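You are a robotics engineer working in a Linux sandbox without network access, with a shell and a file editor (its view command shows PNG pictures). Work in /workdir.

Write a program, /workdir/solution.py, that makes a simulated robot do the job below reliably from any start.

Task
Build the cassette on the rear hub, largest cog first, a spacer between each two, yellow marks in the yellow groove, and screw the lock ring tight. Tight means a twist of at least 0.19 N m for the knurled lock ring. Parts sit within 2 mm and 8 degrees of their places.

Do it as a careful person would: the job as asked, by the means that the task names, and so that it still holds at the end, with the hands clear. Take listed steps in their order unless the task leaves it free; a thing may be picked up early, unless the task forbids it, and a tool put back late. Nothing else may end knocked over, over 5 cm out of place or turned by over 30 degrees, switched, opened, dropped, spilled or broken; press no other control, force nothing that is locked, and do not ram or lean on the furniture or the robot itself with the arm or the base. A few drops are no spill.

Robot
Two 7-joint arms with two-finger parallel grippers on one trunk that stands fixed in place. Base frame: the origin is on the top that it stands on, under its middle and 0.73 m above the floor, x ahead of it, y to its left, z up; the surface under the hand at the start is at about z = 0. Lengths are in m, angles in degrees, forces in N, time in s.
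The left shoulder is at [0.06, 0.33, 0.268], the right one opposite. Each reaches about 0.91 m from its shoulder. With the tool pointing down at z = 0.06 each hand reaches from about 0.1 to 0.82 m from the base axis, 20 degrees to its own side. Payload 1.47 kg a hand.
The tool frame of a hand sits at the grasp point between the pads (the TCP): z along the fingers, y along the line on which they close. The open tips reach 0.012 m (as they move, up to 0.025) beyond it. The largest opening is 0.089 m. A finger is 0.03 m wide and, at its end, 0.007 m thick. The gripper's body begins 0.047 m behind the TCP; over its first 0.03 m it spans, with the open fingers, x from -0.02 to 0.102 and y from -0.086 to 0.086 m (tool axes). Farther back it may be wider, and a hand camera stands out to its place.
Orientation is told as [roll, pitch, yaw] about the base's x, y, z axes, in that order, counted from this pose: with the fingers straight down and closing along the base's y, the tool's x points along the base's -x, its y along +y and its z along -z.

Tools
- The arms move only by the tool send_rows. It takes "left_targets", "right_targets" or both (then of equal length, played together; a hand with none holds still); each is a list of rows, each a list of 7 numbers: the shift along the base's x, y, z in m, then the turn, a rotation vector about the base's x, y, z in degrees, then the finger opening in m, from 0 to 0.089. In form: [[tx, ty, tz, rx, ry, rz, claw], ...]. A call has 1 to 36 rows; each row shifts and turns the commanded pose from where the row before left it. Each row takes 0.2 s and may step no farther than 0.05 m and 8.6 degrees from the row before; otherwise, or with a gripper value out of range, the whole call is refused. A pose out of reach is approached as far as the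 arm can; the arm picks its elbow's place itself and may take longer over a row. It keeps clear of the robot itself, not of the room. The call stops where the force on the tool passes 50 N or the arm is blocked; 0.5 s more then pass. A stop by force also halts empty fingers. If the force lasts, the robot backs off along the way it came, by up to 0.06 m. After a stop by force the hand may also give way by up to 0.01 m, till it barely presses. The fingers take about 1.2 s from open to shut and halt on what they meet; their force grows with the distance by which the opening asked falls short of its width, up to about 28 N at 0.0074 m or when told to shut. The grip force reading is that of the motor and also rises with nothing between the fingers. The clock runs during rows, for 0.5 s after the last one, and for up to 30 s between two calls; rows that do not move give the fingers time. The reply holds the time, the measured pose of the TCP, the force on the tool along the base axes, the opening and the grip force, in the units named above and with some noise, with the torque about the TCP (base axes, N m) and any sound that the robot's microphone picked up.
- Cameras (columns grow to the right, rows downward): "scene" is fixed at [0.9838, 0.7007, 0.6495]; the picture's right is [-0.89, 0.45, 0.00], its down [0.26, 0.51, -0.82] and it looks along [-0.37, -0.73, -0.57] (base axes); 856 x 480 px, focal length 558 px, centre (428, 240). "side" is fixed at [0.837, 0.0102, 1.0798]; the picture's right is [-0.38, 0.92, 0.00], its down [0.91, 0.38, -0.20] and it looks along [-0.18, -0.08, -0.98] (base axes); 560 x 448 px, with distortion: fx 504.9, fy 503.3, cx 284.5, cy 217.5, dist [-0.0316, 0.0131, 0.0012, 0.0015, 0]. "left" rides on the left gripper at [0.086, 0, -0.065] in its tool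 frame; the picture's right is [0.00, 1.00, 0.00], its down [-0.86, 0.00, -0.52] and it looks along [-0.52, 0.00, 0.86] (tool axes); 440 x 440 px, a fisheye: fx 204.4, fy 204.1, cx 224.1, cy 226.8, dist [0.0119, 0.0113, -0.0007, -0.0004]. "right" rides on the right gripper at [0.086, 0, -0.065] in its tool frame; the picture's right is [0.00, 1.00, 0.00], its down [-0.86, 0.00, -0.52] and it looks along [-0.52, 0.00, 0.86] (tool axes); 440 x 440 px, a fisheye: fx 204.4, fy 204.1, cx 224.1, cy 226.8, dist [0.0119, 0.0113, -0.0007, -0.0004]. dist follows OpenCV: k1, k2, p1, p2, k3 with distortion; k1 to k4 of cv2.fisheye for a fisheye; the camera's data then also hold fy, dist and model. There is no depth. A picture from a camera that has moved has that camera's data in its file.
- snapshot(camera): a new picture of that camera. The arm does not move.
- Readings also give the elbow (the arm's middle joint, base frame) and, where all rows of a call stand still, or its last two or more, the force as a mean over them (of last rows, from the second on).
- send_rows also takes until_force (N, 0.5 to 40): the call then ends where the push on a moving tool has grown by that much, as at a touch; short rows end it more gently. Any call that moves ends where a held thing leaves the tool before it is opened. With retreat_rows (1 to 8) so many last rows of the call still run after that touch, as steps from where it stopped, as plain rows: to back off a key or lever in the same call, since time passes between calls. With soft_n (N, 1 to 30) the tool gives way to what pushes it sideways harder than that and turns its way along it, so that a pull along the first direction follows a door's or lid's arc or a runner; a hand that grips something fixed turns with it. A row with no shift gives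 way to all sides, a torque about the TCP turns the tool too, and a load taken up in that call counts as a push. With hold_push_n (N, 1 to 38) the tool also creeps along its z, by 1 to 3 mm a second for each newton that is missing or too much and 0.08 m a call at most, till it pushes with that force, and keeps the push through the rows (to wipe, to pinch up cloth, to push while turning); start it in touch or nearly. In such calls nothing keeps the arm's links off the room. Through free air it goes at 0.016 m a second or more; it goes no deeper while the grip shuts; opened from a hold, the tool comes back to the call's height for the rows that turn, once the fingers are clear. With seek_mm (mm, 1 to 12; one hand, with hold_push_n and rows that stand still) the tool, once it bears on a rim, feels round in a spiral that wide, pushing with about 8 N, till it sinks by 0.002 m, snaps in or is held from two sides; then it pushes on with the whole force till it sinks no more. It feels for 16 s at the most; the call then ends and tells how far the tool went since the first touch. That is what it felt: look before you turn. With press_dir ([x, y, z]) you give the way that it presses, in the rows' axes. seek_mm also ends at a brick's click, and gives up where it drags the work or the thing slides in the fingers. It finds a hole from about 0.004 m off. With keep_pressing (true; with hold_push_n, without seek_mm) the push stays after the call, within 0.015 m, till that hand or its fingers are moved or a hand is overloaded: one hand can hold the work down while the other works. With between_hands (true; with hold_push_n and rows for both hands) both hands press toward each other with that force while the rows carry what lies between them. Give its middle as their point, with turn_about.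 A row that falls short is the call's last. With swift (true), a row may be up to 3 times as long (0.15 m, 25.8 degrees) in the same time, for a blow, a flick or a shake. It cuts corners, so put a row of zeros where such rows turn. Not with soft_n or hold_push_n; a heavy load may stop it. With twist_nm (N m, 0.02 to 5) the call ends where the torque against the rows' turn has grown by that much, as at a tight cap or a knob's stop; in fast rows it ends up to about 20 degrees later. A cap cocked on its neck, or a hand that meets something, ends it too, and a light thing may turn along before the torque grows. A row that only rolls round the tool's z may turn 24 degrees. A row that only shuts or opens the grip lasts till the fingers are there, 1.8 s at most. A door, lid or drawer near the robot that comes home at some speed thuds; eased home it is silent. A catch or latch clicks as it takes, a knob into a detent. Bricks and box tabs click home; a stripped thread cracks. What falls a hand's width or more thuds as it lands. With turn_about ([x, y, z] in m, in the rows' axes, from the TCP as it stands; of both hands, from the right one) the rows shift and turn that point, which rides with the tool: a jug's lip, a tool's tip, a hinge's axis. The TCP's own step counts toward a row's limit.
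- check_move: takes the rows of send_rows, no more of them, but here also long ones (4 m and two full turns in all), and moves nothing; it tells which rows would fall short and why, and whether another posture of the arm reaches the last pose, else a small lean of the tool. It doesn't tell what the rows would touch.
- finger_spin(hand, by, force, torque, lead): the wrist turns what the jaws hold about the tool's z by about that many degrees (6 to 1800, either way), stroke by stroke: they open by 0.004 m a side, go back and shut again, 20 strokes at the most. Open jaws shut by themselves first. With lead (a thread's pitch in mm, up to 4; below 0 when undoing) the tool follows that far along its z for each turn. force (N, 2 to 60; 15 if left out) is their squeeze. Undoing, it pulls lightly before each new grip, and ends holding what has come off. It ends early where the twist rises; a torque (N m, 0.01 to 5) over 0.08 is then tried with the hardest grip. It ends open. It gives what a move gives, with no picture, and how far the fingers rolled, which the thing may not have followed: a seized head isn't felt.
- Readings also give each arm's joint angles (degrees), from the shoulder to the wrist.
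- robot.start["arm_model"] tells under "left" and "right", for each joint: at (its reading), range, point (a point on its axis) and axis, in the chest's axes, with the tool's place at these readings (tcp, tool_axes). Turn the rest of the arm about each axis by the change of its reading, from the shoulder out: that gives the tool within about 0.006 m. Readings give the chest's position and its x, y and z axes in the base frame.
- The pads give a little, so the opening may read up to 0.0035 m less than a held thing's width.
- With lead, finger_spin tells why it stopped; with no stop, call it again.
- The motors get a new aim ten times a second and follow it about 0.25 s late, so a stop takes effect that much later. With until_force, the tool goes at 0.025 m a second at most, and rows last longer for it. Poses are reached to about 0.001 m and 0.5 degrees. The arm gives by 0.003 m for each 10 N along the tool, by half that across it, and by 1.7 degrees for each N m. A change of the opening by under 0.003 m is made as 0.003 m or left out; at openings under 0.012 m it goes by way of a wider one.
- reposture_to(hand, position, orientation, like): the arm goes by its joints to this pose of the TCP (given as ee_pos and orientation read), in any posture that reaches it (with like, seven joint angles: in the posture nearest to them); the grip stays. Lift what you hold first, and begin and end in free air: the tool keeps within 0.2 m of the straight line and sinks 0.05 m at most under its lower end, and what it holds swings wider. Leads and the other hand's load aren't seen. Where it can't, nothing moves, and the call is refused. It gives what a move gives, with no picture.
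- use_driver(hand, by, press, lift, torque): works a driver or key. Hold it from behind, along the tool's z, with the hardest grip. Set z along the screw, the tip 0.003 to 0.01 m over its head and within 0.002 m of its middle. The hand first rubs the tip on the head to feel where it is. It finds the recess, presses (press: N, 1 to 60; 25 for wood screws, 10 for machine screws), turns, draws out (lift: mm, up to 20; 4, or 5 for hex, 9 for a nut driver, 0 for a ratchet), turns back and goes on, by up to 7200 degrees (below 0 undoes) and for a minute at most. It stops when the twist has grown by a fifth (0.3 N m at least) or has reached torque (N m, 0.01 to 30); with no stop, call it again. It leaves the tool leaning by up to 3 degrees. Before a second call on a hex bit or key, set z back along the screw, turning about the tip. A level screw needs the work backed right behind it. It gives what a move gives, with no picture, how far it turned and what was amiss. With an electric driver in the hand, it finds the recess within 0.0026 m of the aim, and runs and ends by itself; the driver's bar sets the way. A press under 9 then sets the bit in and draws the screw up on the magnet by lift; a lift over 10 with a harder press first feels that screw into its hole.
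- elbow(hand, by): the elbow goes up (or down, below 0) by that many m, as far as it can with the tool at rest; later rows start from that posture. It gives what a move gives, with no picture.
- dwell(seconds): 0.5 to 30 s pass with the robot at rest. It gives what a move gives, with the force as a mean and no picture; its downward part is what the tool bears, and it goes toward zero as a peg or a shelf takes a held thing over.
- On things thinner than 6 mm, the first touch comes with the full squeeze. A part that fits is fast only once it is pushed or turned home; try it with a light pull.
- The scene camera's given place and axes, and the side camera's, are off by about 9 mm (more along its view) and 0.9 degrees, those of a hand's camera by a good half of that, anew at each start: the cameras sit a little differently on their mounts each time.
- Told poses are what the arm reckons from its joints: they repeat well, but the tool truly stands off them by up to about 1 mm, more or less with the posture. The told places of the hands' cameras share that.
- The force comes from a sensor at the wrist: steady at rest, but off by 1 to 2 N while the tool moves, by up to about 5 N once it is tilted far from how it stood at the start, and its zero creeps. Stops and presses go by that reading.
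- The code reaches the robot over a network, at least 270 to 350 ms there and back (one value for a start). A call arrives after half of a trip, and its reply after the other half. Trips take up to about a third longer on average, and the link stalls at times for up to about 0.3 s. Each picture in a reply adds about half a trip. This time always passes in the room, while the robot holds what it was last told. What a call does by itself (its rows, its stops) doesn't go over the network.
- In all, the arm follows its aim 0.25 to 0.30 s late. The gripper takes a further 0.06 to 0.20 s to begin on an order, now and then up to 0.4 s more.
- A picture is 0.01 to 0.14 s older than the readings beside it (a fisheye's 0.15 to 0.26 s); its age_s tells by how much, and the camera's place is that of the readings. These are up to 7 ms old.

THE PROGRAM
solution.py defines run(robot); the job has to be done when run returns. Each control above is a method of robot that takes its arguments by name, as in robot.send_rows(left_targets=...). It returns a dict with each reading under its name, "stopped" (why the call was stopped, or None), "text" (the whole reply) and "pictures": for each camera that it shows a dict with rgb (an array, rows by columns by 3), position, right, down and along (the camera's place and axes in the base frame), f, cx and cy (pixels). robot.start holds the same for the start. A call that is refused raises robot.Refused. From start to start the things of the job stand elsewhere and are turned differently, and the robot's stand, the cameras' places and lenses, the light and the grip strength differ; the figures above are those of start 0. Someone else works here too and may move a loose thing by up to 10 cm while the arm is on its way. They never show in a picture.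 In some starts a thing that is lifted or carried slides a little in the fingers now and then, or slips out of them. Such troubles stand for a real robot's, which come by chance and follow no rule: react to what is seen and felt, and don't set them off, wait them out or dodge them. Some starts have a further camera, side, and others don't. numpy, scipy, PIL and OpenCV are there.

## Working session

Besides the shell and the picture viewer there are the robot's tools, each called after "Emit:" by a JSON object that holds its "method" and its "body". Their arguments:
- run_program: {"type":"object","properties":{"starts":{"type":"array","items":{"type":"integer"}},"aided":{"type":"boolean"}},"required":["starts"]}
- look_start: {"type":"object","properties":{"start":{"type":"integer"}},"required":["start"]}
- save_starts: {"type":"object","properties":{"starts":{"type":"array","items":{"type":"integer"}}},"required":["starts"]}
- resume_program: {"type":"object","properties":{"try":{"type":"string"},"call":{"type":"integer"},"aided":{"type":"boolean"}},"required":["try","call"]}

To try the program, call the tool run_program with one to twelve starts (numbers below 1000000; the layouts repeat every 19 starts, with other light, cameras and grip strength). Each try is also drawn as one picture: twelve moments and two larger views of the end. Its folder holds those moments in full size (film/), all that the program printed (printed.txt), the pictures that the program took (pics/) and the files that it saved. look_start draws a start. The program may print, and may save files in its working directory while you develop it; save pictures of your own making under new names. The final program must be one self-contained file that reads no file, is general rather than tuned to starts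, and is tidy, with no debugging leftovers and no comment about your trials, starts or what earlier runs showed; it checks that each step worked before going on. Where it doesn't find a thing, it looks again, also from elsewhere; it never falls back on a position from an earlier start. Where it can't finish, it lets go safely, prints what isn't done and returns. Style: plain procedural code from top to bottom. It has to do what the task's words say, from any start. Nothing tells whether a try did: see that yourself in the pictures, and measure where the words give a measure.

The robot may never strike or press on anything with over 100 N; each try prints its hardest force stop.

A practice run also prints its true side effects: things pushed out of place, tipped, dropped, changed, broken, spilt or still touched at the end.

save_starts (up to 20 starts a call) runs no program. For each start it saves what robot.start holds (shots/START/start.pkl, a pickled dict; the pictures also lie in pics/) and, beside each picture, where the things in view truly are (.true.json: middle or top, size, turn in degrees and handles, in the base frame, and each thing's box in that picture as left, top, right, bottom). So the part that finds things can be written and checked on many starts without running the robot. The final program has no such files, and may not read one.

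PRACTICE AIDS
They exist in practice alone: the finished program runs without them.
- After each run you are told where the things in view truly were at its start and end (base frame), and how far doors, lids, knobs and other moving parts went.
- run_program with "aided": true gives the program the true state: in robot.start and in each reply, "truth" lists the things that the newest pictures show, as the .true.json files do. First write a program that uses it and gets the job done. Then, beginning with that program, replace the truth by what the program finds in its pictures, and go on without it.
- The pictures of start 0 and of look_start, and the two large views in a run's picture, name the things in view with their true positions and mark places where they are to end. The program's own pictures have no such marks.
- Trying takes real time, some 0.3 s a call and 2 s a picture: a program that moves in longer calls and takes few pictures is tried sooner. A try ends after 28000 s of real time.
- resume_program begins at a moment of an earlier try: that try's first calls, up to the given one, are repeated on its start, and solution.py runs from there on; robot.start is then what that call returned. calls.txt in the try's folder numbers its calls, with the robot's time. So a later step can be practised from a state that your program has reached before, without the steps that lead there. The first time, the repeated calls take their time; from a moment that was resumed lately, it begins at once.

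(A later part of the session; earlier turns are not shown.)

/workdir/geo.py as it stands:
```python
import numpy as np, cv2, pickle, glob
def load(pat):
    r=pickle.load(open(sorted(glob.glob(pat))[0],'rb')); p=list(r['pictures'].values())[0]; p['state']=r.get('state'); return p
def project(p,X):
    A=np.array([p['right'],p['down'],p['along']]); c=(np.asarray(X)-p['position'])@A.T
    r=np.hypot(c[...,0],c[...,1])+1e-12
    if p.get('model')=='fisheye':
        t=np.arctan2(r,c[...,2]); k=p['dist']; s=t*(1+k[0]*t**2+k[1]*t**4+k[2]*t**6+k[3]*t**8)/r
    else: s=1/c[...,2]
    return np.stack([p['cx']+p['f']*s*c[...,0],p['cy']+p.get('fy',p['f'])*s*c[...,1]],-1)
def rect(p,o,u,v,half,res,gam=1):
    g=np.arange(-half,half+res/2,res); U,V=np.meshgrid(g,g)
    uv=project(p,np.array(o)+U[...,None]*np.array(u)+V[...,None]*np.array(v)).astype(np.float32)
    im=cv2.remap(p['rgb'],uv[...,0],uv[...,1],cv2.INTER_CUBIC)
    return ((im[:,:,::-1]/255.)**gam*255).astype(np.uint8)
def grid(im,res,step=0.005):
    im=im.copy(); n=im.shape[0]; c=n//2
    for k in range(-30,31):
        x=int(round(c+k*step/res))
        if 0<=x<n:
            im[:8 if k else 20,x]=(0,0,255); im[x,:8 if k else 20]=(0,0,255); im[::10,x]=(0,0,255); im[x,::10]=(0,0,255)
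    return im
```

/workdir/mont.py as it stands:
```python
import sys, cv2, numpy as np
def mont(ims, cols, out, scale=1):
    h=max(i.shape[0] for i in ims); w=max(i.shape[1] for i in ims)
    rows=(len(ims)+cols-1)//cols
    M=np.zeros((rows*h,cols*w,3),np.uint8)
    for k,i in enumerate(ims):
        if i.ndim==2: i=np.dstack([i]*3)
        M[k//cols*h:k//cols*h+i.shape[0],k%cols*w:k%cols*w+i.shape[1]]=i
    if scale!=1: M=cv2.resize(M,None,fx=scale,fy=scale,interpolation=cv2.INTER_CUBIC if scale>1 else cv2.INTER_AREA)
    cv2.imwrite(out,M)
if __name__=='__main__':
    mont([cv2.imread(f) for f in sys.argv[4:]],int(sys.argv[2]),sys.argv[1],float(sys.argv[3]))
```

View /workdir/runs/010_start0/film.png

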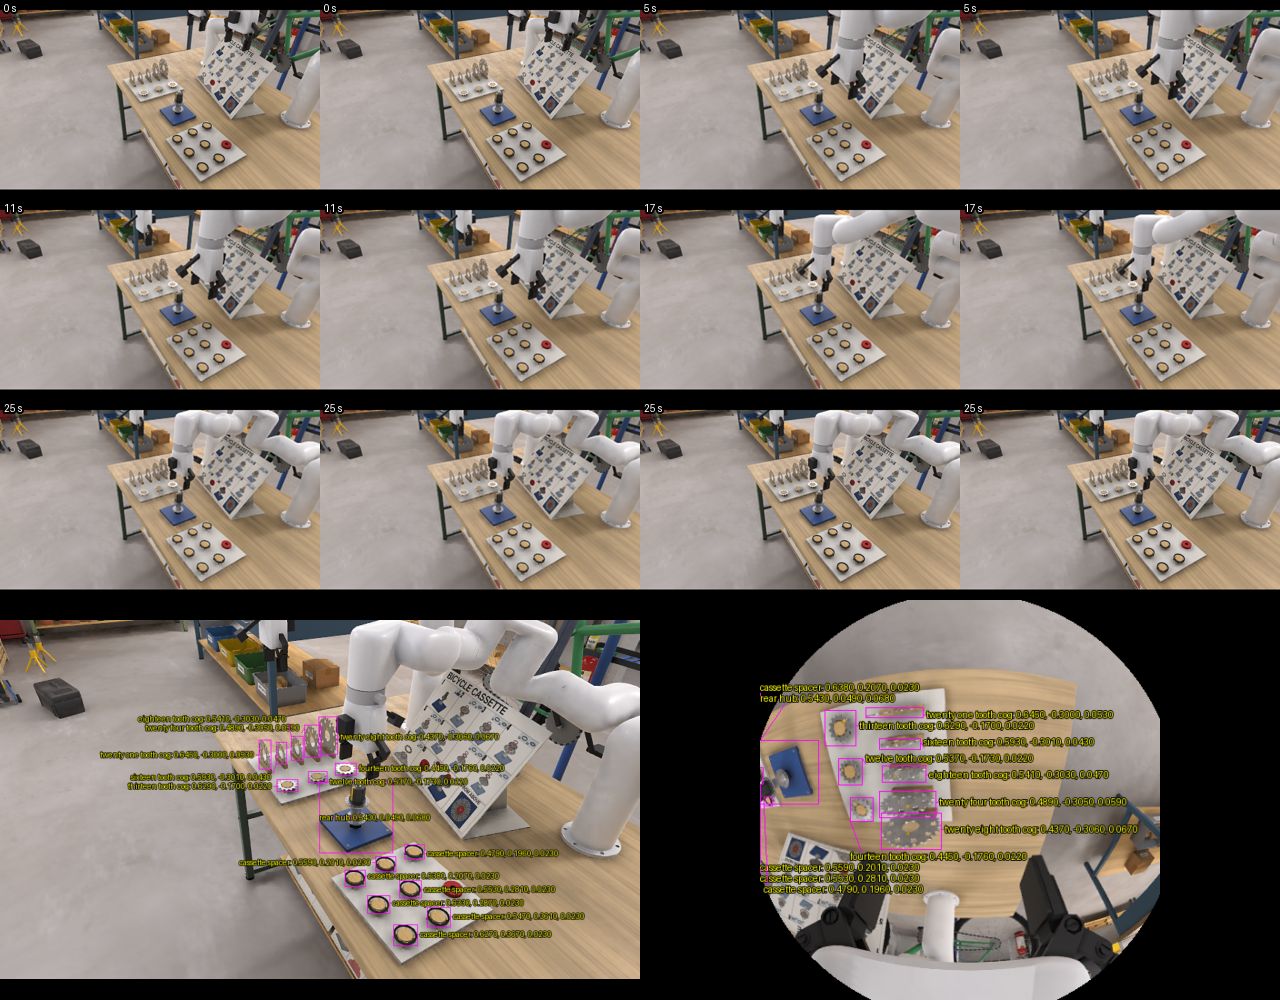

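```bash
cd /workdir && ls && cat mk.sh && cat src/m.py
```

```text
__pycache__
ba.py
cal1.py
cal2.py
crop.py
dev.py
e.py
fnd.py
geo.py
ikx.py
lib0.py
lib1.py
mk.sh
mont.py
mounts.pkl
pics
rk.py
runs
shots
show.py
shp.py
shp2.py
solution.py
src
start0
t.py
tmp.py
v
#!/bin/bash
# usage: mk.sh [experiment file]
cd /workdir; cat src/v0.py src/v1.py src/m.py src/dbg.py $1 | grep -v '^from v[01] import' > solution.py; python3 -m py_compile solution.py
from v1 import *
rig = {}
SIDE = {"left": 1, "right": -1}
TOOL_DOWN = np.diag([-1.0, 1.0, -1.0])
CAMERA_OUT = 0.086
HUB_TOP = 0.128
SHOULDER = 0.091
OPENINGS = [0, 0.02, 0.04, 0.05, 0.06, 0.07, 0.089]
FINGER_REACH = [0.0247, 0.0253, 0.0243, 0.0232, 0.0213, 0.0188, 0.0125]


def note(*words):
    pass


def frame(x, z):
    return np.column_stack([x, np.cross(z, x), z])


def downward(camera_side):
    return frame(heading(camera_side), -UP)


def finger_reach(opening):
    return float(np.interp(opening, OPENINGS, FINGER_REACH))


def read(hand, name):
    return np.array(rig["reading"][f"{hand}_{name}"])


def pose(hand):
    return read(hand, "ee_pos"), Rotation.from_euler("xyz", read(hand, "orientation"), degrees=True).as_matrix() @ TOOL_DOWN


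def send(hand, steps, **options):
    for first in range(0, len(steps), 36):
        rows = [[*map(float, step), rig["opening"][hand]] for step in steps[first:first + 36]]
        rig["reading"] = rig["robot"].send_rows(**{hand + "_targets": rows}, **options)
        if rig["reading"]["stopped"]:
            break
    return rig["reading"]["stopped"]


def swing_and_twist(axes):
    hinge = np.cross(-UP, axes[:, 2])
    sine = np.linalg.norm(hinge)
    swing = hinge / max(sine, 1e-9) * np.degrees(np.arctan2(sine, -axes[2, 2]))
    return np.r_[swing, azimuth(turn(-swing) @ axes[:, 0])]


def path(hand, position, axes, stride):
    here, now = pose(hand)
    start, end = swing_and_twist(now), swing_and_twist(axes)
    wrist = read(hand, "joint angles")[6]
    end[3] = start[3] + wrist - wrap(wrist - (end[3] - start[3]))
    angle = np.linalg.norm(end[:3] - start[:3]) + abs(end[3] - start[3])
    count = int(max(1, np.ceil(np.linalg.norm(position - here) / stride), np.ceil(angle / 8.4)))
    turns = [turn(v[:3]) @ downward(v[3]) for v in np.linspace(start, end, count + 1)]
    return [np.r_[(position - here) / count, Rotation.from_matrix(b @ a.T).as_rotvec(degrees=True)] for a, b in zip(turns, turns[1:])]


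def go(hand, position, axes, stride=0.045):
    stopped = send(hand, path(hand, position, axes, stride))
    if stopped:
        raise RuntimeError(f"the {hand} arm stopped: {stopped}")
    miss = np.linalg.norm(pose(hand)[0] - position)
    if miss > 0.002:
        note("go miss", hand, miss, position, rig["reading"]["text"][-300:])
    if miss > 0.01:
        raise RuntimeError(f"the {hand} arm does not reach {position.round(2)}")


def feel(hand, position, axes, force, stride=0.0012):
    return send(hand, path(hand, position, axes, stride), until_force=force)


def grip(hand, opening):
    rig["opening"][hand] = float(opening)
    send(hand, [np.zeros(6)])
    return float(read(hand, "gripper_width"))


def look(hand):
    view = make_view(rig["robot"].snapshot(camera=hand)["pictures"][hand])
    return mounted(view, rig["mount"][hand])


def at_height(position, z):
    return np.r_[position[:2], z]


def rise(hand, z):
    position, axes = pose(hand)
    if position[2] < z - 0.005:
        go(hand, at_height(position, z), axes)


def park(hand):
    rise(hand, 0.24)
    go(hand, np.array([0.56, 0.40 * SIDE[hand], 0.28]), downward(0))


def take_station(hand):
    position, axes = pose(hand)
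    go(hand, at_height(position + [0.03, 0, 0], max(position[2], 0.37)), axes)
    rig["reading"] = rig["robot"].reposture_to(hand=hand, position=[0.58, 0.25 * SIDE[hand], 0.28], orientation=[0, 0, 180 * SIDE[hand]],
                                               like=[-25, 25, 40, 90, 0, 60, 10])


def calibrate(hand, survey):
    score, centre, _ = search([survey], PLATE, np.array([0.55, 0.05, 0]), LEVEL, 0.3, range(0, 90, 6), 0.003)[0]
    views = []
    for offset, side in (([-0.07, 0, 0.24], 0), ([0, 0, 0.18], 0), ([0, 0, 0.18], 90), ([0, 0, 0.18], -90)):
        go(hand, centre + offset, downward(side))
        views.append(look(hand))
    quality, rig["mount"][hand], rig["hub"][hand], rig["groove"][hand] = fit_mount(views + [survey], centre)
    note("cal", hand, score, quality, rig["mount"][hand] * [1e3, 1e3, 1e3, 1, 1, 1], rig["hub"][hand] * 1e3, rig["groove"][hand])


def survey_rack(survey):
    score, centre, axes = search([survey], RACK, np.array([0.55, -0.25, 0]), LEVEL, 0.2, range(-60, 60, 4), 0.0025)[0]
    views = []
    for along in (0.11, 0, -0.11):
        position = centre + along * axes[:, 0] - 0.04 * axes[:, 1] + 0.18 * UP
        go("right", np.clip(position, [0.42, -1, 0], [0.72, 1, 1]), downward(azimuth(axes[:, 1])))
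        views.append(look("right"))
    _, centre, axes = search(views[1:2], RACK, centre, axes, 0.025, range(-6, 7, 2), 0.0015)[0]

    def behind_cogs(eye, points):
        along = (points - centre) @ axes[:, 0]
        eye_along = (eye - centre) @ axes[:, 0] - along + wrap(along, 0.052)
        return (wrap(along, 0.052) * eye_along < 0) & (np.abs(eye_along) > 0.012)
    _, centre, axes = refine(views, RACK, centre, axes, [0.003, 0.003, 0.0001, 0.01, 0.01, 2], (4, 3, 2, 1.5), behind_cogs)
    face = frame(axes[:, 1], axes[:, 0])
    slots = [centre + 0.052 * k * axes[:, 0] for k in range(-3, 4)]
    oblique = [[view for view in views if abs((view["position"] - slot) @ axes[:, 0]) > 0.06] for slot in slots]
    found = [[search(seen, COGS[teeth], at_height(slot, tip_radius(teeth) + 0.0075), face, 0.005, range(0, 360, 2), 0.001)[0]
              for teeth in UPRIGHT] for slot, seen in zip(slots, oblique)]
    scores = np.array([[score for score, _, _ in row] for row in found])
    for slot, size in zip(*linear_sum_assignment(-scores)):
        quality, origin, axes = refine(oblique[slot], COGS[UPRIGHT[size]], *found[slot][size][1:], [0.002, 0.002, 0.002, 0.5, 1, 3])
        note("rack", UPRIGHT[size], scores[slot, size], quality, origin * 1e3, azimuth(axes[:, 2]))
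        rig["places"][UPRIGHT[size]] = origin, axes


def edge_grip(teeth, angle, camera_side):
    depth = max(0.0215, tip_radius(teeth) - 0.022)
    return heading(angle) * (depth + finger_reach(0)), frame(heading(angle + 90 * camera_side), -heading(angle))


def placed(grasp, origin, axes):
    return origin + axes @ grasp[0], axes @ grasp[1]


def held(hand, origin, axes):
    position, tool = pose(hand)
    return axes.T @ (position - origin), axes.T @ tool


def carried(hand, grasp):
    position, tool = pose(hand)
    axes = tool @ grasp[1].T
    return position - axes @ grasp[0], axes


def plan_handover(axes):
    top = azimuth(axes.T @ UP)
    wanted = wrap(95 - rig["groove"]["left"] - top)
    sense = 1 if wanted > 0 else -1
    lean = np.clip(105 - abs(wanted), 0, 20)
    apart = np.clip(abs(wanted) + lean, 102, 115)
    return sense, top - sense * lean, top + sense * (apart - lean)


def fit_upright_cog(teeth, seat):
    origin, axes = rig["places"][teeth]
    sense, right_angle, left_angle = plan_handover(axes)
    side = rig["groove"]["left"] + left_angle
    note("plan", teeth, sense, right_angle, left_angle, side)
    meeting = {hand: at_height(hub, 0.22) for hand, hub in rig["hub"].items()}
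    left_axes = frame(-UP, -heading(side))
    rise("left", 0.24)
    go("left", meeting["left"] + 0.14 * heading(side), left_axes)
    grip("left", 0.026)

    position, tool = placed(edge_grip(teeth, right_angle, -sense), origin, axes)
    above = position - 0.04 * tool[:, 2]
    go("right", at_height(above, 0.21), tool)
    grip("right", 0.022)
    go("right", above, tool)
    if feel("right", position, tool, 6, 0.004):
        raise RuntimeError("the fingers met something at the rack")
    width = grip("right", 0)
    note("picked", width, read("right", "force"))
    grasp = held("right", origin, axes)
    go("right", position + 0.03 * UP, tool, 0.008)
    go("right", at_height(position, 0.29), tool)

    shown = downward(side - 90)
    go("right", meeting["right"] + shown @ grasp[1].T @ grasp[0], shown)
    view = look("left")
    origin, axes = carried("right", grasp)
    shift = rig["hub"]["left"] - rig["hub"]["right"]
    score, seen, seen_axes = search([view], COGS[teeth], origin + shift, axes, 0.012, range(-24, 25, 2), 0.001)[0]
    quality, seen, seen_axes = refine([view], COGS[teeth], seen, seen_axes, [0.002, 0.002, 0.001, 0.5, 0.5, 3])
    note("shown", score, quality, axes.T @ (seen - shift - origin) * 1e3, Rotation.from_matrix(axes.T @ seen_axes).as_rotvec(degrees=True))
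    slid = axes.T @ (seen - shift - origin) * [1, 1, 0]
    grasp = held("right", origin + axes @ slid, axes @ turn(azimuth(axes.T @ seen_axes[:, 0]) * UP))

    left_grasp = edge_grip(teeth, left_angle, sense)
    axes = left_axes @ left_grasp[1].T
    go("right", *placed(grasp, meeting["right"], axes))
    origin, axes = carried("right", grasp)
    position, tool = placed(left_grasp, origin + shift, axes)
    go("left", position - 0.035 * tool[:, 2], tool)
    if feel("left", position, tool, 5, 0.004):
        raise RuntimeError("the fingers met something at the hand-over")
    width = grip("left", 0)
    note("taken", width, read("left", "force"), read("right", "force"))
    grasp = held("left", origin + shift, axes)
    grip("right", 0.03)
    position, tool = pose("right")
    go("right", position - 0.06 * tool[:, 2], tool, 0.02)
    station = at_height(rig["hub"]["right"] - CAMERA_OUT * heading(side), 0.165)
    go("right", at_height(station - 0.05 * heading(side), 0.33), downward(side))

    axes = turn(rig["groove"]["left"] * UP)
    go("left", *placed(grasp, meeting["left"], axes))
    go("left", *placed(grasp, at_height(rig["hub"]["left"], 0.142), axes))
    go("right", station, downward(side))
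    insert_upright(teeth, seat, grasp)


def see_hub(hand, view):
    _, centre, _ = search([view], np.vstack([STUB, GROOVE]), rig["hub"][hand], turn(rig["groove"][hand] * UP), 0.003, grain=0.0005)[0]
    quality, centre, axes = refine([view], np.vstack([STUB, GROOVE]), centre, turn(rig["groove"][hand] * UP), [0.001, 0.001, 1e-5, 0.001, 0.001, 0.01])
    note("hub", hand, quality, (centre - rig["hub"][hand]) * 1e3)
    return centre


def see_cog_over_hub(teeth, grasp):
    view = look("right")
    shift = rig["hub"]["left"] - rig["hub"]["right"]
    origin, axes = carried("left", grasp)
    score, seen, seen_axes = search([view], COGS[teeth], origin - shift, axes, 0.01, np.arange(-15, 15.1, 1.5))[0]
    quality, seen, seen_axes = refine([view], COGS[teeth], seen, seen_axes, [0.002, 0.002, 0.002, 0.5, 0.5, 3])
    note("over", score, quality, (seen + shift - origin) * 1e3, Rotation.from_matrix(seen_axes @ axes.T).as_rotvec(degrees=True))
    hub = see_hub("right", view)
    origin = at_height(rig["hub"]["left"] + seen - hub, origin[2])
    spin = azimuth(seen_axes[:, 0]) - rig["groove"]["right"] + rig["groove"]["left"] - azimuth(axes[:, 0])
    return held("left", origin, turn(spin * UP) @ axes)


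def off_hub(hand, grasp):
    origin, axes = carried(hand, grasp)
    return np.r_[(origin - rig["hub"][hand]) * 1e3, wrap(azimuth(axes[:, 0]) - rig["groove"][hand])]


def insert_upright(teeth, seat, grasp):
    hub, axes = rig["hub"]["left"], turn(rig["groove"]["left"] * UP)
    grasp = see_cog_over_hub(teeth, grasp)
    for attempt in range(5):
        go("left", *placed(grasp, at_height(hub, HUB_TOP + 0.005), axes), 0.004)
        note("before", off_hub("left", grasp))
        stopped = feel("left", *placed(grasp, at_height(hub, seat + 0.001), axes), 4)
        note("after", off_hub("left", grasp), read("left", "force"), stopped)
        if carried("left", grasp)[0][2] < HUB_TOP - 0.003:
            break
        grasp = see_cog_over_hub(teeth, grasp)
        note("seen", off_hub("left", grasp))
    else:
        raise RuntimeError("the cog does not go on")
    look("right")
    position, tool = pose("left")
    rig["opening"]["left"] = 0.012
    go("left", position + 0.006 * UP, tool, 0.003)
    note("opened", read("left", "force"), read("left", "gripper_width"))
    stopped = feel("left", position + 0.006 * UP - 0.05 * tool[:, 2], tool, 10, 0.004)
    note("out", read("left", "force"), stopped)
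    go("left", position + 0.03 * UP - 0.08 * tool[:, 2], tool)
    check_cog("right", teeth, seat)
    park("right")


def check_cog(hand, teeth, seat):
    view = look(hand)
    hub = see_hub(hand, view)
    quality, seen, axes = refine([view], COGS[teeth], at_height(hub, seat + 0.001), turn(rig["groove"][hand] * UP), [0.001, 0.001, 0.003, 2, 2, 2], (4, 3, 2, 1.5))
    note("seated", teeth, quality, (seen - at_height(hub, seat + 0.001)) * 1e3, Rotation.from_matrix(axes @ turn(-rig["groove"][hand] * UP)).as_rotvec(degrees=True))


def pick_flat(hand, origin, axes, side, width, tips):
    opening = width + 0.014
    tool = downward(side)
    position = at_height(origin, tips + finger_reach(width))
    go(hand, position + 0.012 * UP, tool)
    if feel(hand, position, tool, 6, 0.003):
        raise RuntimeError("the fingers met something at the tray")
    got = grip(hand, 0)
    note("picked", got, read(hand, "force"))
    grasp = held(hand, origin, axes)
    go(hand, position + 0.015 * UP, tool, 0.005)
    go(hand, at_height(position, 0.19), tool)
    return grasp


def see_in_hand(hand, view, shape, grasp, angles):
    origin, axes = carried(hand, grasp)
    score, seen, seen_axes = search([view], shape, origin, axes, 0.008, angles)[0]
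    quality, seen, seen_axes = refine([view], shape, seen, seen_axes, [0.002, 0.002, 0.001, 2, 2, 3 if len(angles) > 1 else 0.001])
    tool = pose(hand)[1]
    note("in hand", score, quality, tool.T @ (seen - origin) * 1e3, tool.T @ Rotation.from_matrix(seen_axes @ axes.T).as_rotvec(degrees=True))
    spin = azimuth(seen_axes[:, 0]) - azimuth(axes[:, 0])
    return held(hand, seen, turn(spin * UP) @ axes)


def bring_over_hub(hand, shape, grasp, side, angles):
    go(hand, at_height(rig["hub"][hand] - CAMERA_OUT * heading(side), 0.18), downward(side))
    view = look(hand)
    return see_hub(hand, view), see_in_hand(hand, view, shape, grasp, angles)


def lower_on(hand, hub, grasp, axes, thickness, seat):
    go(hand, *placed(grasp, at_height(hub, 0.15), axes))
    for attempt in range(5):
        go(hand, *placed(grasp, at_height(hub, HUB_TOP + 0.004 + thickness / 2), axes), 0.006)
        note("before", off_hub(hand, grasp) - np.r_[(hub - rig["hub"][hand]) * 1e3, 0])
        stopped = feel(hand, *placed(grasp, at_height(hub, seat + thickness / 2 - 0.003), axes), 4)
        bottom = carried(hand, grasp)[0][2] - thickness / 2
        note("after", off_hub(hand, grasp) - np.r_[(hub - rig["hub"][hand]) * 1e3, 0], "gap", (bottom - seat) * 1e3, read(hand, "force"), stopped)
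        look(hand)
        if bottom < min(seat + 0.003, max(HUB_TOP - 0.002, seat + 0.001)):
            return
    raise RuntimeError("the part does not go on")


def let_go(hand):
    position, tool = pose(hand)
    grip(hand, float(read(hand, "gripper_width")) + 0.01)
    go(hand, at_height(position, 0.18), tool, 0.02)


def look_from_above(hand, origin, side, opening):
    rise(hand, 0.19)
    rig["opening"][hand] = opening
    go(hand, at_height(origin, 0.2), downward(side))
    go(hand, at_height(origin - 0.02 * heading(side), 0.1), downward(side))
    return look(hand)


def fit_spacer(seat):
    rise("left", 0.24)
    origin = rig["spacers"].pop(0)
    view = look_from_above("left", origin, 90, 0.056)
    score, origin, axes = search([view], SPACER, origin, LEVEL, 0.02)[0]
    quality, origin, axes = refine([view], SPACER, origin, axes, [0.002, 0.002, 0.0005, 0.1, 0.1, 0.001])
    note("spacer", score, quality, origin * 1e3)
    grasp = pick_flat("left", origin, LEVEL, 90, 0.042, 0.0195)
    hub, grasp = bring_over_hub("left", SPACER, grasp, -85, (0,))
    lower_on("left", hub, grasp, downward(-85) @ grasp[1].T, 0.003, seat)
    let_go("left")


def fit_flat_cog(teeth, seat):
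    origin, axes = rig["places"][teeth]
    away = azimuth(origin - rig["hub"]["right"])
    view = look_from_above("right", origin, away, 2 * tip_radius(teeth) + 0.012)
    score, origin, axes = search([view], COGS[teeth], origin, LEVEL, 0.008, range(0, 360, 3))[0]
    quality, origin, axes = refine([view], COGS[teeth], origin, axes, [0.002, 0.002, 0.0005, 0.1, 0.1, 3])
    note("flat", teeth, score, quality, origin * 1e3, azimuth(axes[:, 0]))
    side = away + wrap(azimuth(axes[:, 0]) + 180 / teeth + 90 - away, 360 / teeth)
    grasp = pick_flat("right", origin, axes, side, 2 * tip_radius(teeth), 0.0195)
    axes = turn(rig["groove"]["right"] * UP)
    hub, grasp = bring_over_hub("right", COGS[teeth], grasp, azimuth(axes @ grasp[1][:, 0]), np.arange(-15, 15.1, 1.5))
    lower_on("right", hub, grasp, axes, 0.002, seat)
    let_go("right")
    go("right", at_height(rig["hub"]["right"] - CAMERA_OUT * heading(90), 0.18), downward(90))
    check_cog("right", teeth, seat)
    park("right")


def find_flat_cogs(view):
    rough = np.vstack([outline(circle(0.0172), 0.001, ANY, 0, 0.002), outline(circle(0.0145), 0.001, YELLOW, 0, 0.002)])
    spots = [origin for _, origin, _ in search([view], rough, np.array([0.55, -0.2, 0.022]), LEVEL, 0.22, grain=0.0015, count=6)]
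    found = [[search([view], COGS[teeth], spot, LEVEL, 0.004, range(0, 360, 4), 0.001)[0] for teeth in FLAT] for spot in spots]
    scores = np.array([[score for score, _, _ in row] for row in found])
    note("flat scores", scores)
    for spot, size in zip(*linear_sum_assignment(-scores)):
        rig["places"][FLAT[size]] = found[spot][size][1:]


def prepare(robot):
    rig.update(robot=robot, reading=robot.start, opening=dict.fromkeys(SIDE, 0.089), mount=dict.fromkeys(SIDE, np.zeros(6)), hub={}, groove={}, places={})
    surveys = {}
    for hand in SIDE:
        take_station(hand)
        surveys[hand] = look(hand)
    park("right")
    calibrate("left", surveys["left"])
    park("left")
    calibrate("right", surveys["right"])
    surveys = {hand: mounted(view, rig["mount"][hand]) for hand, view in surveys.items()}
    found = search([surveys["left"]], SPACER, np.array([0.55, 0.28, 0.0225]), LEVEL, 0.25, grain=0.0015, count=7)
    rig["spacers"] = [origin for _, origin, _ in found]
    rig["places"]["ring"] = search([surveys["left"]], RING, np.array([0.55, 0.28, 0.0115]), LEVEL, 0.25, grain=0.0015)[0][1:]
    rise("right", 0.2)
    survey_rack(surveys["right"])
    go("right", np.array([0.5, -0.13, 0.2]), downward(0))
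    find_flat_cogs(look("right"))


def run(robot):
    prepare(robot)
    for level, teeth in enumerate(UPRIGHT + FLAT):
        seat = SHOULDER + 0.005 * level
        if level:
            fit_spacer(seat - 0.003)
        if teeth in UPRIGHT:
            fit_upright_cog(teeth, seat)
        else:
            park("left")
            fit_flat_cog(teeth, seat)
```

```bash
cd /workdir && cat src/v0.py src/v1.py
```

```text
import cv2
import numpy as np
from scipy.spatial.transform import Rotation

UP = np.array([0.0, 0.0, 1.0])
ANY, BLUE, YELLOW, DARK, BRIGHT, RED = range(6)
TINTS = np.array([[0, 0, 0], [-1, 0, 1], [0.6, 0.4, -1], [-0.4, -0.4, -0.4], [0.4, 0.4, 0.4], [1, -0.7, -0.3]], np.float32)


def heading(azimuth):
    return np.array([np.cos(np.radians(azimuth)), np.sin(np.radians(azimuth)), 0.0])


def turn(vector):
    return Rotation.from_rotvec(vector, degrees=True).as_matrix()


def wrap(angle, period=360.0):
    return (angle + period / 2) % period - period / 2


def make_view(picture):
    image = cv2.GaussianBlur(picture["rgb"].astype(np.float32), (0, 0), 0.6)
    axes = np.array([picture["right"], picture["down"], picture["along"]], float)
    return dict(image=image, position=np.array(picture["position"], float), axes=Rotation.from_matrix(axes).as_matrix(),
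                focal=np.array([picture["f"], picture["fy"]]), centre=np.array([picture["cx"], picture["cy"]]),
                dist=np.array(picture["dist"], float))


def mounted(view, mount):
    return dict(view, position=view["position"] + mount[:3] @ view["axes"], axes=turn(mount[3:6]) @ view["axes"])


def project(view, points):
    local = (points - view["position"]) @ view["axes"].T
    radius = np.hypot(local[..., 0], local[..., 1]) + 1e-12
    angle = np.arctan2(radius, local[..., 2])
    bent = angle * np.polyval([*view["dist"][3::-1], 1.0], angle ** 2)
    return view["centre"] + view["focal"] * local[..., :2] * (bent / radius)[..., None]


def in_picture(view, pixels):
    size = np.array(view["image"].shape[1::-1])
    return (np.linalg.norm(pixels - view["centre"], axis=-1) < 232) & ((pixels > 3) & (pixels < size - 4)).all(axis=-1)


def sample(view, pixels):
    pixels = pixels.astype(np.float32)
    return cv2.remap(view["image"], pixels[..., 0], pixels[..., 1], cv2.INTER_CUBIC, borderMode=cv2.BORDER_REPLICATE)


def outline(points, z, kind, depth=0.0, step=0.001):
    closed = np.vstack([points, points[:1]])
    along = np.r_[0, np.cumsum(np.linalg.norm(np.diff(closed, axis=0), axis=1))]
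    count = int(along[-1] / step)
    at = (np.arange(count) + 0.5) * along[-1] / count
    before, here, after = (np.c_[np.interp((at + d) % along[-1], along, closed[:, 0]), np.interp((at + d) % along[-1], along, closed[:, 1])] for d in (-step / 2, 0, step / 2))
    chord = after - before
    length = np.linalg.norm(chord, axis=1)
    rows = np.c_[here, np.full(count, z), chord[:, 1] / length, -chord[:, 0] / length, np.zeros(count), np.full(count, depth), np.full(count, kind)]
    return rows[length > 0.95 * step]


def circle(radius, centre=(0, 0)):
    angle = np.linspace(0, 2 * np.pi, 180, endpoint=False)
    return np.c_[np.cos(angle), np.sin(angle)] * radius + centre


def box(x0, x1, half):
    return np.array([[x0, -half], [x1, -half], [x1, half], [x0, half]])


def find_edges(view, shape, origin, axes, reach, hidden=None):
    points = origin + shape[:, :3] @ axes.T
    normals = shape[:, 3:6] @ axes.T
    sight = view["position"] - points
    local = shape[:, :3] - (shape[:, 6] * ((sight * normals).sum(axis=1) > 0))[:, None] * UP
    local[:, 2] *= np.sign((view["position"] - origin) @ axes[:, 2])
    points = origin + local @ axes.T
    pixels = project(view, points)
    tangent = project(view, points + 1e-4 * np.cross(axes[:, 2], normals)) - pixels
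    across = tangent[:, ::-1] * [1, -1] / np.linalg.norm(tangent, axis=1)[:, None]
    across *= np.sign(((project(view, points + 1e-4 * normals) - pixels) * across).sum(axis=1))[:, None]
    keep = in_picture(view, pixels)
    if hidden is not None:
        keep &= ~hidden(view["position"], points)
    local, pixels, across, kind = local[keep], pixels[keep], across[keep], shape[keep, 7].astype(int)
    if not keep.any():
        return local, pixels, across, np.zeros(0)
    offsets = np.arange(-reach - 1, reach + 1.01, 0.5)
    profile = sample(view, pixels[:, None] + offsets[:, None] * across[:, None])
    slope = profile[:, :-2] - profile[:, 2:]
    slope = np.where((kind == ANY)[:, None], np.linalg.norm(slope, axis=2) * 0.7, np.einsum("ntc,nc->nt", slope, TINTS[kind]))
    inner = slope[:, 1:-1]
    peaks = np.where((inner >= slope[:, :-2]) & (inner > slope[:, 2:]), inner, 0)
    best = np.argmax(peaks * np.exp(-0.5 * (offsets[2:-2] / reach) ** 2), axis=1)
    index = np.arange(len(best))
    low, top, high = slope[index, best], slope[index, best + 1], slope[index, best + 2]
    shift = offsets[best + 2] + 0.25 * np.clip((high - low) / np.maximum(2 * top - low - high, 1e-6), -1, 1)
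    weight = np.clip((peaks[index, best] - 2) / 8, 0, 1)
    return local, pixels + shift[:, None] * across, across, weight


def fit(scene, guess, spread, reaches=(3, 2, 1.5, 1.5), hidden=None):
    guess, spread = np.array(guess, float), np.array(spread, float)
    x = guess.copy()
    for reach in reaches:
        edges = [find_edges(*item, reach, hidden) for item in scene(x)]

        def misses(x):
            return np.concatenate([((project(view, origin + local @ axes.T) - found) * across).sum(axis=1)
                                   for (view, _, origin, axes), (local, found, across, _) in zip(scene(x), edges)])

        weight = np.concatenate([edge[3] for edge in edges])
        miss = misses(x)
        slopes = np.array([(misses(x + step) - miss) / 0.01 for step in np.diag(0.01 * spread)]).T
        change = np.zeros(len(x))
        for scale in np.geomspace(reach, max(0.3, reach / 5), 8):
            trust = weight / (1 + ((miss + slopes @ change) / scale) ** 2) ** 2
            change = -np.linalg.solve(slopes.T @ (trust[:, None] * slopes) + np.eye(len(x)),
                                      slopes.T @ (trust * miss) + (x - guess) / spread)
        x += change * spread
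    miss = miss + slopes @ change
    fit.last = (edges, miss, weight)
    return x, float((weight * (np.abs(miss) < 0.6)).sum() / max(len(miss), 30))


def behind_cylinder(eye, points, centre, radius, low, high):
    ray = eye - points
    rise = np.where(np.abs(ray[:, 2]) < 1e-6, 1e-6, ray[:, 2])
    limits = np.clip(np.sort([(low - points[:, 2]) / rise, (high - points[:, 2]) / rise], axis=0), 0, 1)
    offset = points[:, :2] - centre[:2]
    nearest = np.clip(-(offset * ray[:, :2]).sum(axis=1) / ((ray[:, :2] ** 2).sum(axis=1) + 1e-12), *limits)
    return (limits[1] > limits[0]) & (np.linalg.norm(offset + nearest[:, None] * ray[:, :2], axis=1) < radius)
from v0 import *
from numpy.lib.stride_tricks import sliding_window_view
from scipy.optimize import linear_sum_assignment
TOOTH = np.array([[0, 1.6], [0.07, 1.4], [0.2, -1.0], [0.3, -2.65], [0.4, -3.65], [0.5, -3.9]])


def tip_radius(teeth):
    return 0.00635 / np.sin(np.pi / teeth) + 0.002


def cog_shape(teeth):
    tip = tip_radius(teeth)
    angle = np.arange(0, 360, 0.25)
    rays = np.c_[np.cos(np.radians(angle)), np.sin(np.radians(angle))]
    rim = tip - 0.002 + 0.001 * np.interp(np.abs(wrap(angle * teeth / 360, 1)), *TOOTH.T)
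    bore = np.where((np.abs(wrap(angle, 40)) < 7.5) | (np.abs(wrap(angle)) < 11.5), 0.0166, 0.0178)
    parts = [outline(rays * rim[:, None], 0.001, ANY, 0.002, 0.0012), outline((rays * bore[:, None])[::-1], 0.001, ANY, 0.002, 0.0008),
             outline(box(0.0165, min(0.027, tip - 0.0063), 0.0026), 0.001, YELLOW, 0, 0.0006)]
    hole = min(0.0059, (tip - 0.0322) / 2)
    if hole > 0.002:
        parts += [outline(circle(hole, heading(20 + 40 * k)[:2] * (tip - 0.0088 - hole))[::-1], 0.001, ANY, 0.002, 0.0015) for k in range(9)]
    return np.vstack(parts)


def rectify(view, origin, axes, half, grain):
    ticks = np.arange(-half, half + 1) * grain
    pixels = project(view, origin + ticks[None, :, None] * axes[:, 0] + ticks[:, None, None] * axes[:, 1])
    return sample(view, pixels), in_picture(view, pixels)


def edge_field(image, seen, kind):
    dx, dy = (cv2.Sobel(image, cv2.CV_32F, *order, scale=1 / 8) * seen[..., None] for order in ((1, 0), (0, 1)))
    if kind == ANY:
        field = np.dstack([(dx * dx - dy * dy).sum(axis=2), 2 * (dx * dy).sum(axis=2)]) / ((dx * dx + dy * dy).sum(axis=2, keepdims=True) + 12)
    else:
        field = -np.dstack([dx @ TINTS[kind], dy @ TINTS[kind]])
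        field /= np.sqrt((field ** 2).sum(axis=2, keepdims=True) + 60)
    return cv2.GaussianBlur(field, (0, 0), 0.7)


def search(views, shape, origin, axes, reach, angles=(0,), grain=0.0007, count=1):
    size, span = int(np.linalg.norm(shape[:, :2], axis=1).max() / grain) + 2, int(reach / grain)
    kinds = np.unique(shape[:, 7]).astype(int)
    patches = [rectify(view, origin + shape[:, 2].mean() * axes[:, 2], axes, size + span, grain) for view in views]
    field = np.mean([np.dstack([edge_field(*patch, kind) for kind in kinds]) for patch in patches], axis=0)
    windows = sliding_window_view(np.ascontiguousarray(field.transpose(2, 0, 1)), (2 * span + 1,) * 2, axis=(1, 2))
    layer = 2 * np.searchsorted(kinds, shape[:, 7])
    best, best_angle = np.full(windows.shape[3:], -1.0), np.zeros(windows.shape[3:])
    for angle in angles:
        spin = np.exp(1j * np.radians(angle))
        place, normal = shape[:, :2] @ [1, 1j] * spin / grain + size * (1 + 1j), shape[:, 3:5] @ [1, 1j] * spin
        normal = np.where(shape[:, 7] == ANY, normal ** 2, 2 * normal).astype(np.complex64)
        row, column = np.rint(place.imag).astype(int), np.rint(place.real).astype(int)
        scores = np.tensordot(normal.real, windows[layer, row, column], 1) + np.tensordot(normal.imag, windows[layer + 1, row, column], 1)
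        scores /= np.abs(normal).sum()
        best_angle[scores > best] = angle
        best = np.maximum(best, scores)
    found = []
    for _ in range(count):
        _, score, _, place = cv2.minMaxLoc(best)
        found.append((score, origin + axes[:, :2] @ (np.array(place) - span) * grain, axes @ turn(best_angle[place[::-1]] * UP)))
        cv2.circle(best, place, size, -1, -1)
    return found


def refine(views, shape, origin, axes, spread, reaches=(2.5, 1.5, 1.5), hidden=None):
    def scene(x):
        return [(view, shape, origin + axes @ x[:3], axes @ turn(x[3:])) for view in views]
    x, quality = fit(scene, np.zeros(6), spread, reaches, hidden)
    refine.last = (scene, x)
    return (quality, *scene(x)[0][2:])


PLATE = outline(box(-0.065, 0.065, 0.065), 0.010, BLUE, 0, 0.005)
FLANGE = outline(circle(0.028), 0.0857, ANY, 0.002, 0.002)
STUB = outline(circle(0.00605), 0.1353, BRIGHT, 0, 0.001)
GROOVE = outline(box(0.0088, 0.015, 0.00275), 0.1278, YELLOW, 0, 0.001)
HUB = np.vstack([PLATE, FLANGE, STUB, GROOVE])
LEVEL = np.eye(3)


def hub_hides(centre):
    def hidden(eye, points):
        offset = points[:, :2] - centre[:2]
        near_side = ((eye - points)[:, :2] * offset).sum(axis=1) > 0.02 * np.linalg.norm(offset, axis=1)
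        z = points[:, 2]
        return np.where(z > 0.132, near_side, behind_cylinder(eye, points, centre, 0.0075, 0.12, 0.136)
                        | (z < 0.1) & behind_cylinder(eye, points, centre, 0.021, 0.07, 0.13)
                        | (z < 0.05) & behind_cylinder(eye, points, centre, 0.031, 0.01, 0.09))
    return hidden


def azimuth(direction):
    return float(np.degrees(np.arctan2(direction[1], direction[0])))


def fit_mount(views, centre):
    _, centre, axes = search(views[:1], PLATE, centre, LEVEL, 0.04, range(0, 90, 3), 0.002)[0]
    groove = max((azimuth(axes[:, 0]) + quarter for quarter in (0, 90, 180, 270)),
                 key=lambda a: search(views[:1], np.vstack([STUB, GROOVE]), centre, turn(a * UP), 0.015)[0][0])

    def scene(x):
        return [(mounted(view, x), HUB, np.r_[x[6:8], 0], turn(x[8] * UP)) for view in views]
    x, quality = fit(scene, np.r_[np.zeros(6), centre[:2], groove], [0.005, 0.005, 0.01, 0.6, 0.6, 0.6, 0.01, 0.01, 3],
                     (20, 14, 8, 4, 2, 1.5, 1.5), hub_hides(centre))
    refine.last = (scene, x)
    return quality, x[:6], np.r_[x[6:8], 0], float(wrap(x[8]))


SPACER = np.vstack([outline(circle(0.0208), 0.0015, DARK, 0.003, 0.0015), outline(circle(0.0178)[::-1], 0.0015, DARK, 0.003, 0.0015)])
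RING = np.vstack([outline(circle(0.0197), 0.005, RED, 0, 0.0015), outline(circle(0.0053)[::-1], 0.005, RED, 0, 0.0008)])
SLOTS = 0.052 * np.arange(-2, 3)
RACK = np.vstack([outline(box(x - 0.0055, x + 0.0055, 0.038), 0.02, YELLOW, 0.012, 0.003) for x in SLOTS])
UPRIGHT = (28, 24, 21, 18, 16)
FLAT = (14, 13, 12)
COGS = {teeth: cog_shape(teeth) for teeth in UPRIGHT + FLAT}
```

```bash
cd /workdir && cat src/dbg.py e.py dev.py && ls runs
```

```text
# ---- development layer
import pickle as _pk, time as _tm, traceback as _tb
np.set_printoptions(precision=2, suppress=True, linewidth=200)
_D = dict(n=0, calls=0, log=open('log.txt', 'w'))
def note(*words):
    r = rig.get('reading', {})
    line = f"[{r.get('clock', 0):.0f}s c{_D['calls']} p{_D['n']}] " + ' '.join(f'{w:.3g}' if isinstance(w, (float, np.floating)) and abs(w) < 1 else f'{w:.2f}' if isinstance(w, (float, np.floating)) else str(w) for w in words)
    _D['log'].write(line + '\n'); _D['log'].flush()
class _Spy:
    def __init__(self, robot): self._r = robot; self.start = robot.start; self.Refused = robot.Refused; self.f = open('trace.txt', 'w')
    def __getattr__(self, name):
        def call(**k):
            r = getattr(self._r, name)(**k); _D['calls'] += 1
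            if name == 'snapshot':
                _D['n'] += 1
                r2 = dict(r, state={a: b for a, b in rig['reading'].items() if a != 'pictures'}, rig={a: b for a, b in rig.items() if a not in ('robot', 'reading')})
                _pk.dump(r2, open('s%03d_%s.pkl' % (_D['n'], k['camera']), 'wb'))
            elif name != 'check_move':
                h = k.get('hand') or ('left' if 'left_targets' in k else 'right')
                self.f.write(f"c{_D['calls']} {name} {h} n={len(k.get(h + '_targets', []))} t={r['clock']} " + ' '.join(f"{a[0:3]}={r[h + '_' + a]}" for a in ('ee_pos', 'orientation', 'force', 'torque', 'gripper_width', 'finger_force', 'joint angles', 'elbow')) + ' ' + ' | '.join(l for l in r['text'].split('\n') if l and not l.startswith(('left_', 'right_', 'chest', 'clock', 'left joints', 'right joints'))) + '\n'); self.f.flush()
            return r
        return call
_run = run
def run(robot):
    t0 = _tm.time()
    _pk.dump({k: v for k, v in robot.start.items() if k != 'pictures'}, open('start.pkl', 'wb'))
    try:
        (globals().get('experiment') or _run)(_Spy(robot))
    except Exception:
        note(_tb.format_exc()); print(_tb.format_exc()[-600:])
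    _pk.dump({a: b for a, b in rig.items() if a not in ('robot', 'reading')}, open('rig.pkl', 'wb'))
    note('real', _tm.time() - t0)
def experiment(robot):
    prepare(robot)
    fit_upright_cog(28, SHOULDER)
    fit_spacer(SHOULDER+0.002)
    fit_upright_cog(24, SHOULDER+0.005)
import sys,glob,pickle; sys.path.insert(0,'/workdir/src')
import numpy as np,cv2
from mont import mont
from geo import load
def drawfit(M,scene,x,zoom=3,half=None,pts=True):
    edges,miss,w=M.fit.last; out=[]; k=0; ims={}
    for (view,shape,o,A),(local,found,across,wt) in zip(scene(x),edges):
        key=id(view['image'])
        if key not in ims: ims[key]=[cv2.resize(np.clip(view['image'],0,255).astype(np.uint8)[:,:,::-1],None,fx=zoom,fy=zoom,interpolation=cv2.INTER_CUBIC),[]]
        im=ims[key][0]; px=M.project(view,o+local@A.T); ims[key][1].append(px)
        for p,m,ww in zip(px,miss[k:k+len(px)],wt):
            q=tuple(int(round(a*8)) for a in (p+.5)*zoom-.5)
            cv2.circle(im,q,8,(0,255,0) if abs(m)<0.6 and ww>0.3 else (0,0,255),-1,cv2.LINE_AA,3)
        k+=len(px)
    for im,px in ims.values():
        px=np.vstack(px); c=(px.max(0)+px.min(0))/2; h=half or int((px.max(0)-px.min(0)).max()/2+8)
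        out.append(cv2.getRectSubPix(im,(2*h*zoom,2*h*zoom),tuple(map(float,c*zoom))))
    return out
def tile(ims,cols,path,size=500):
    mont([cv2.resize(i,(size,size),interpolation=cv2.INTER_AREA) for i in ims],cols,path)
002_start0
003_start0
004_start0
005_start0
006_start0
007_start0
008_start0
009_start0
009_start10
009_start13
009_start18
009_start4
009_start5
009_start7
009_start9
010_start0
```

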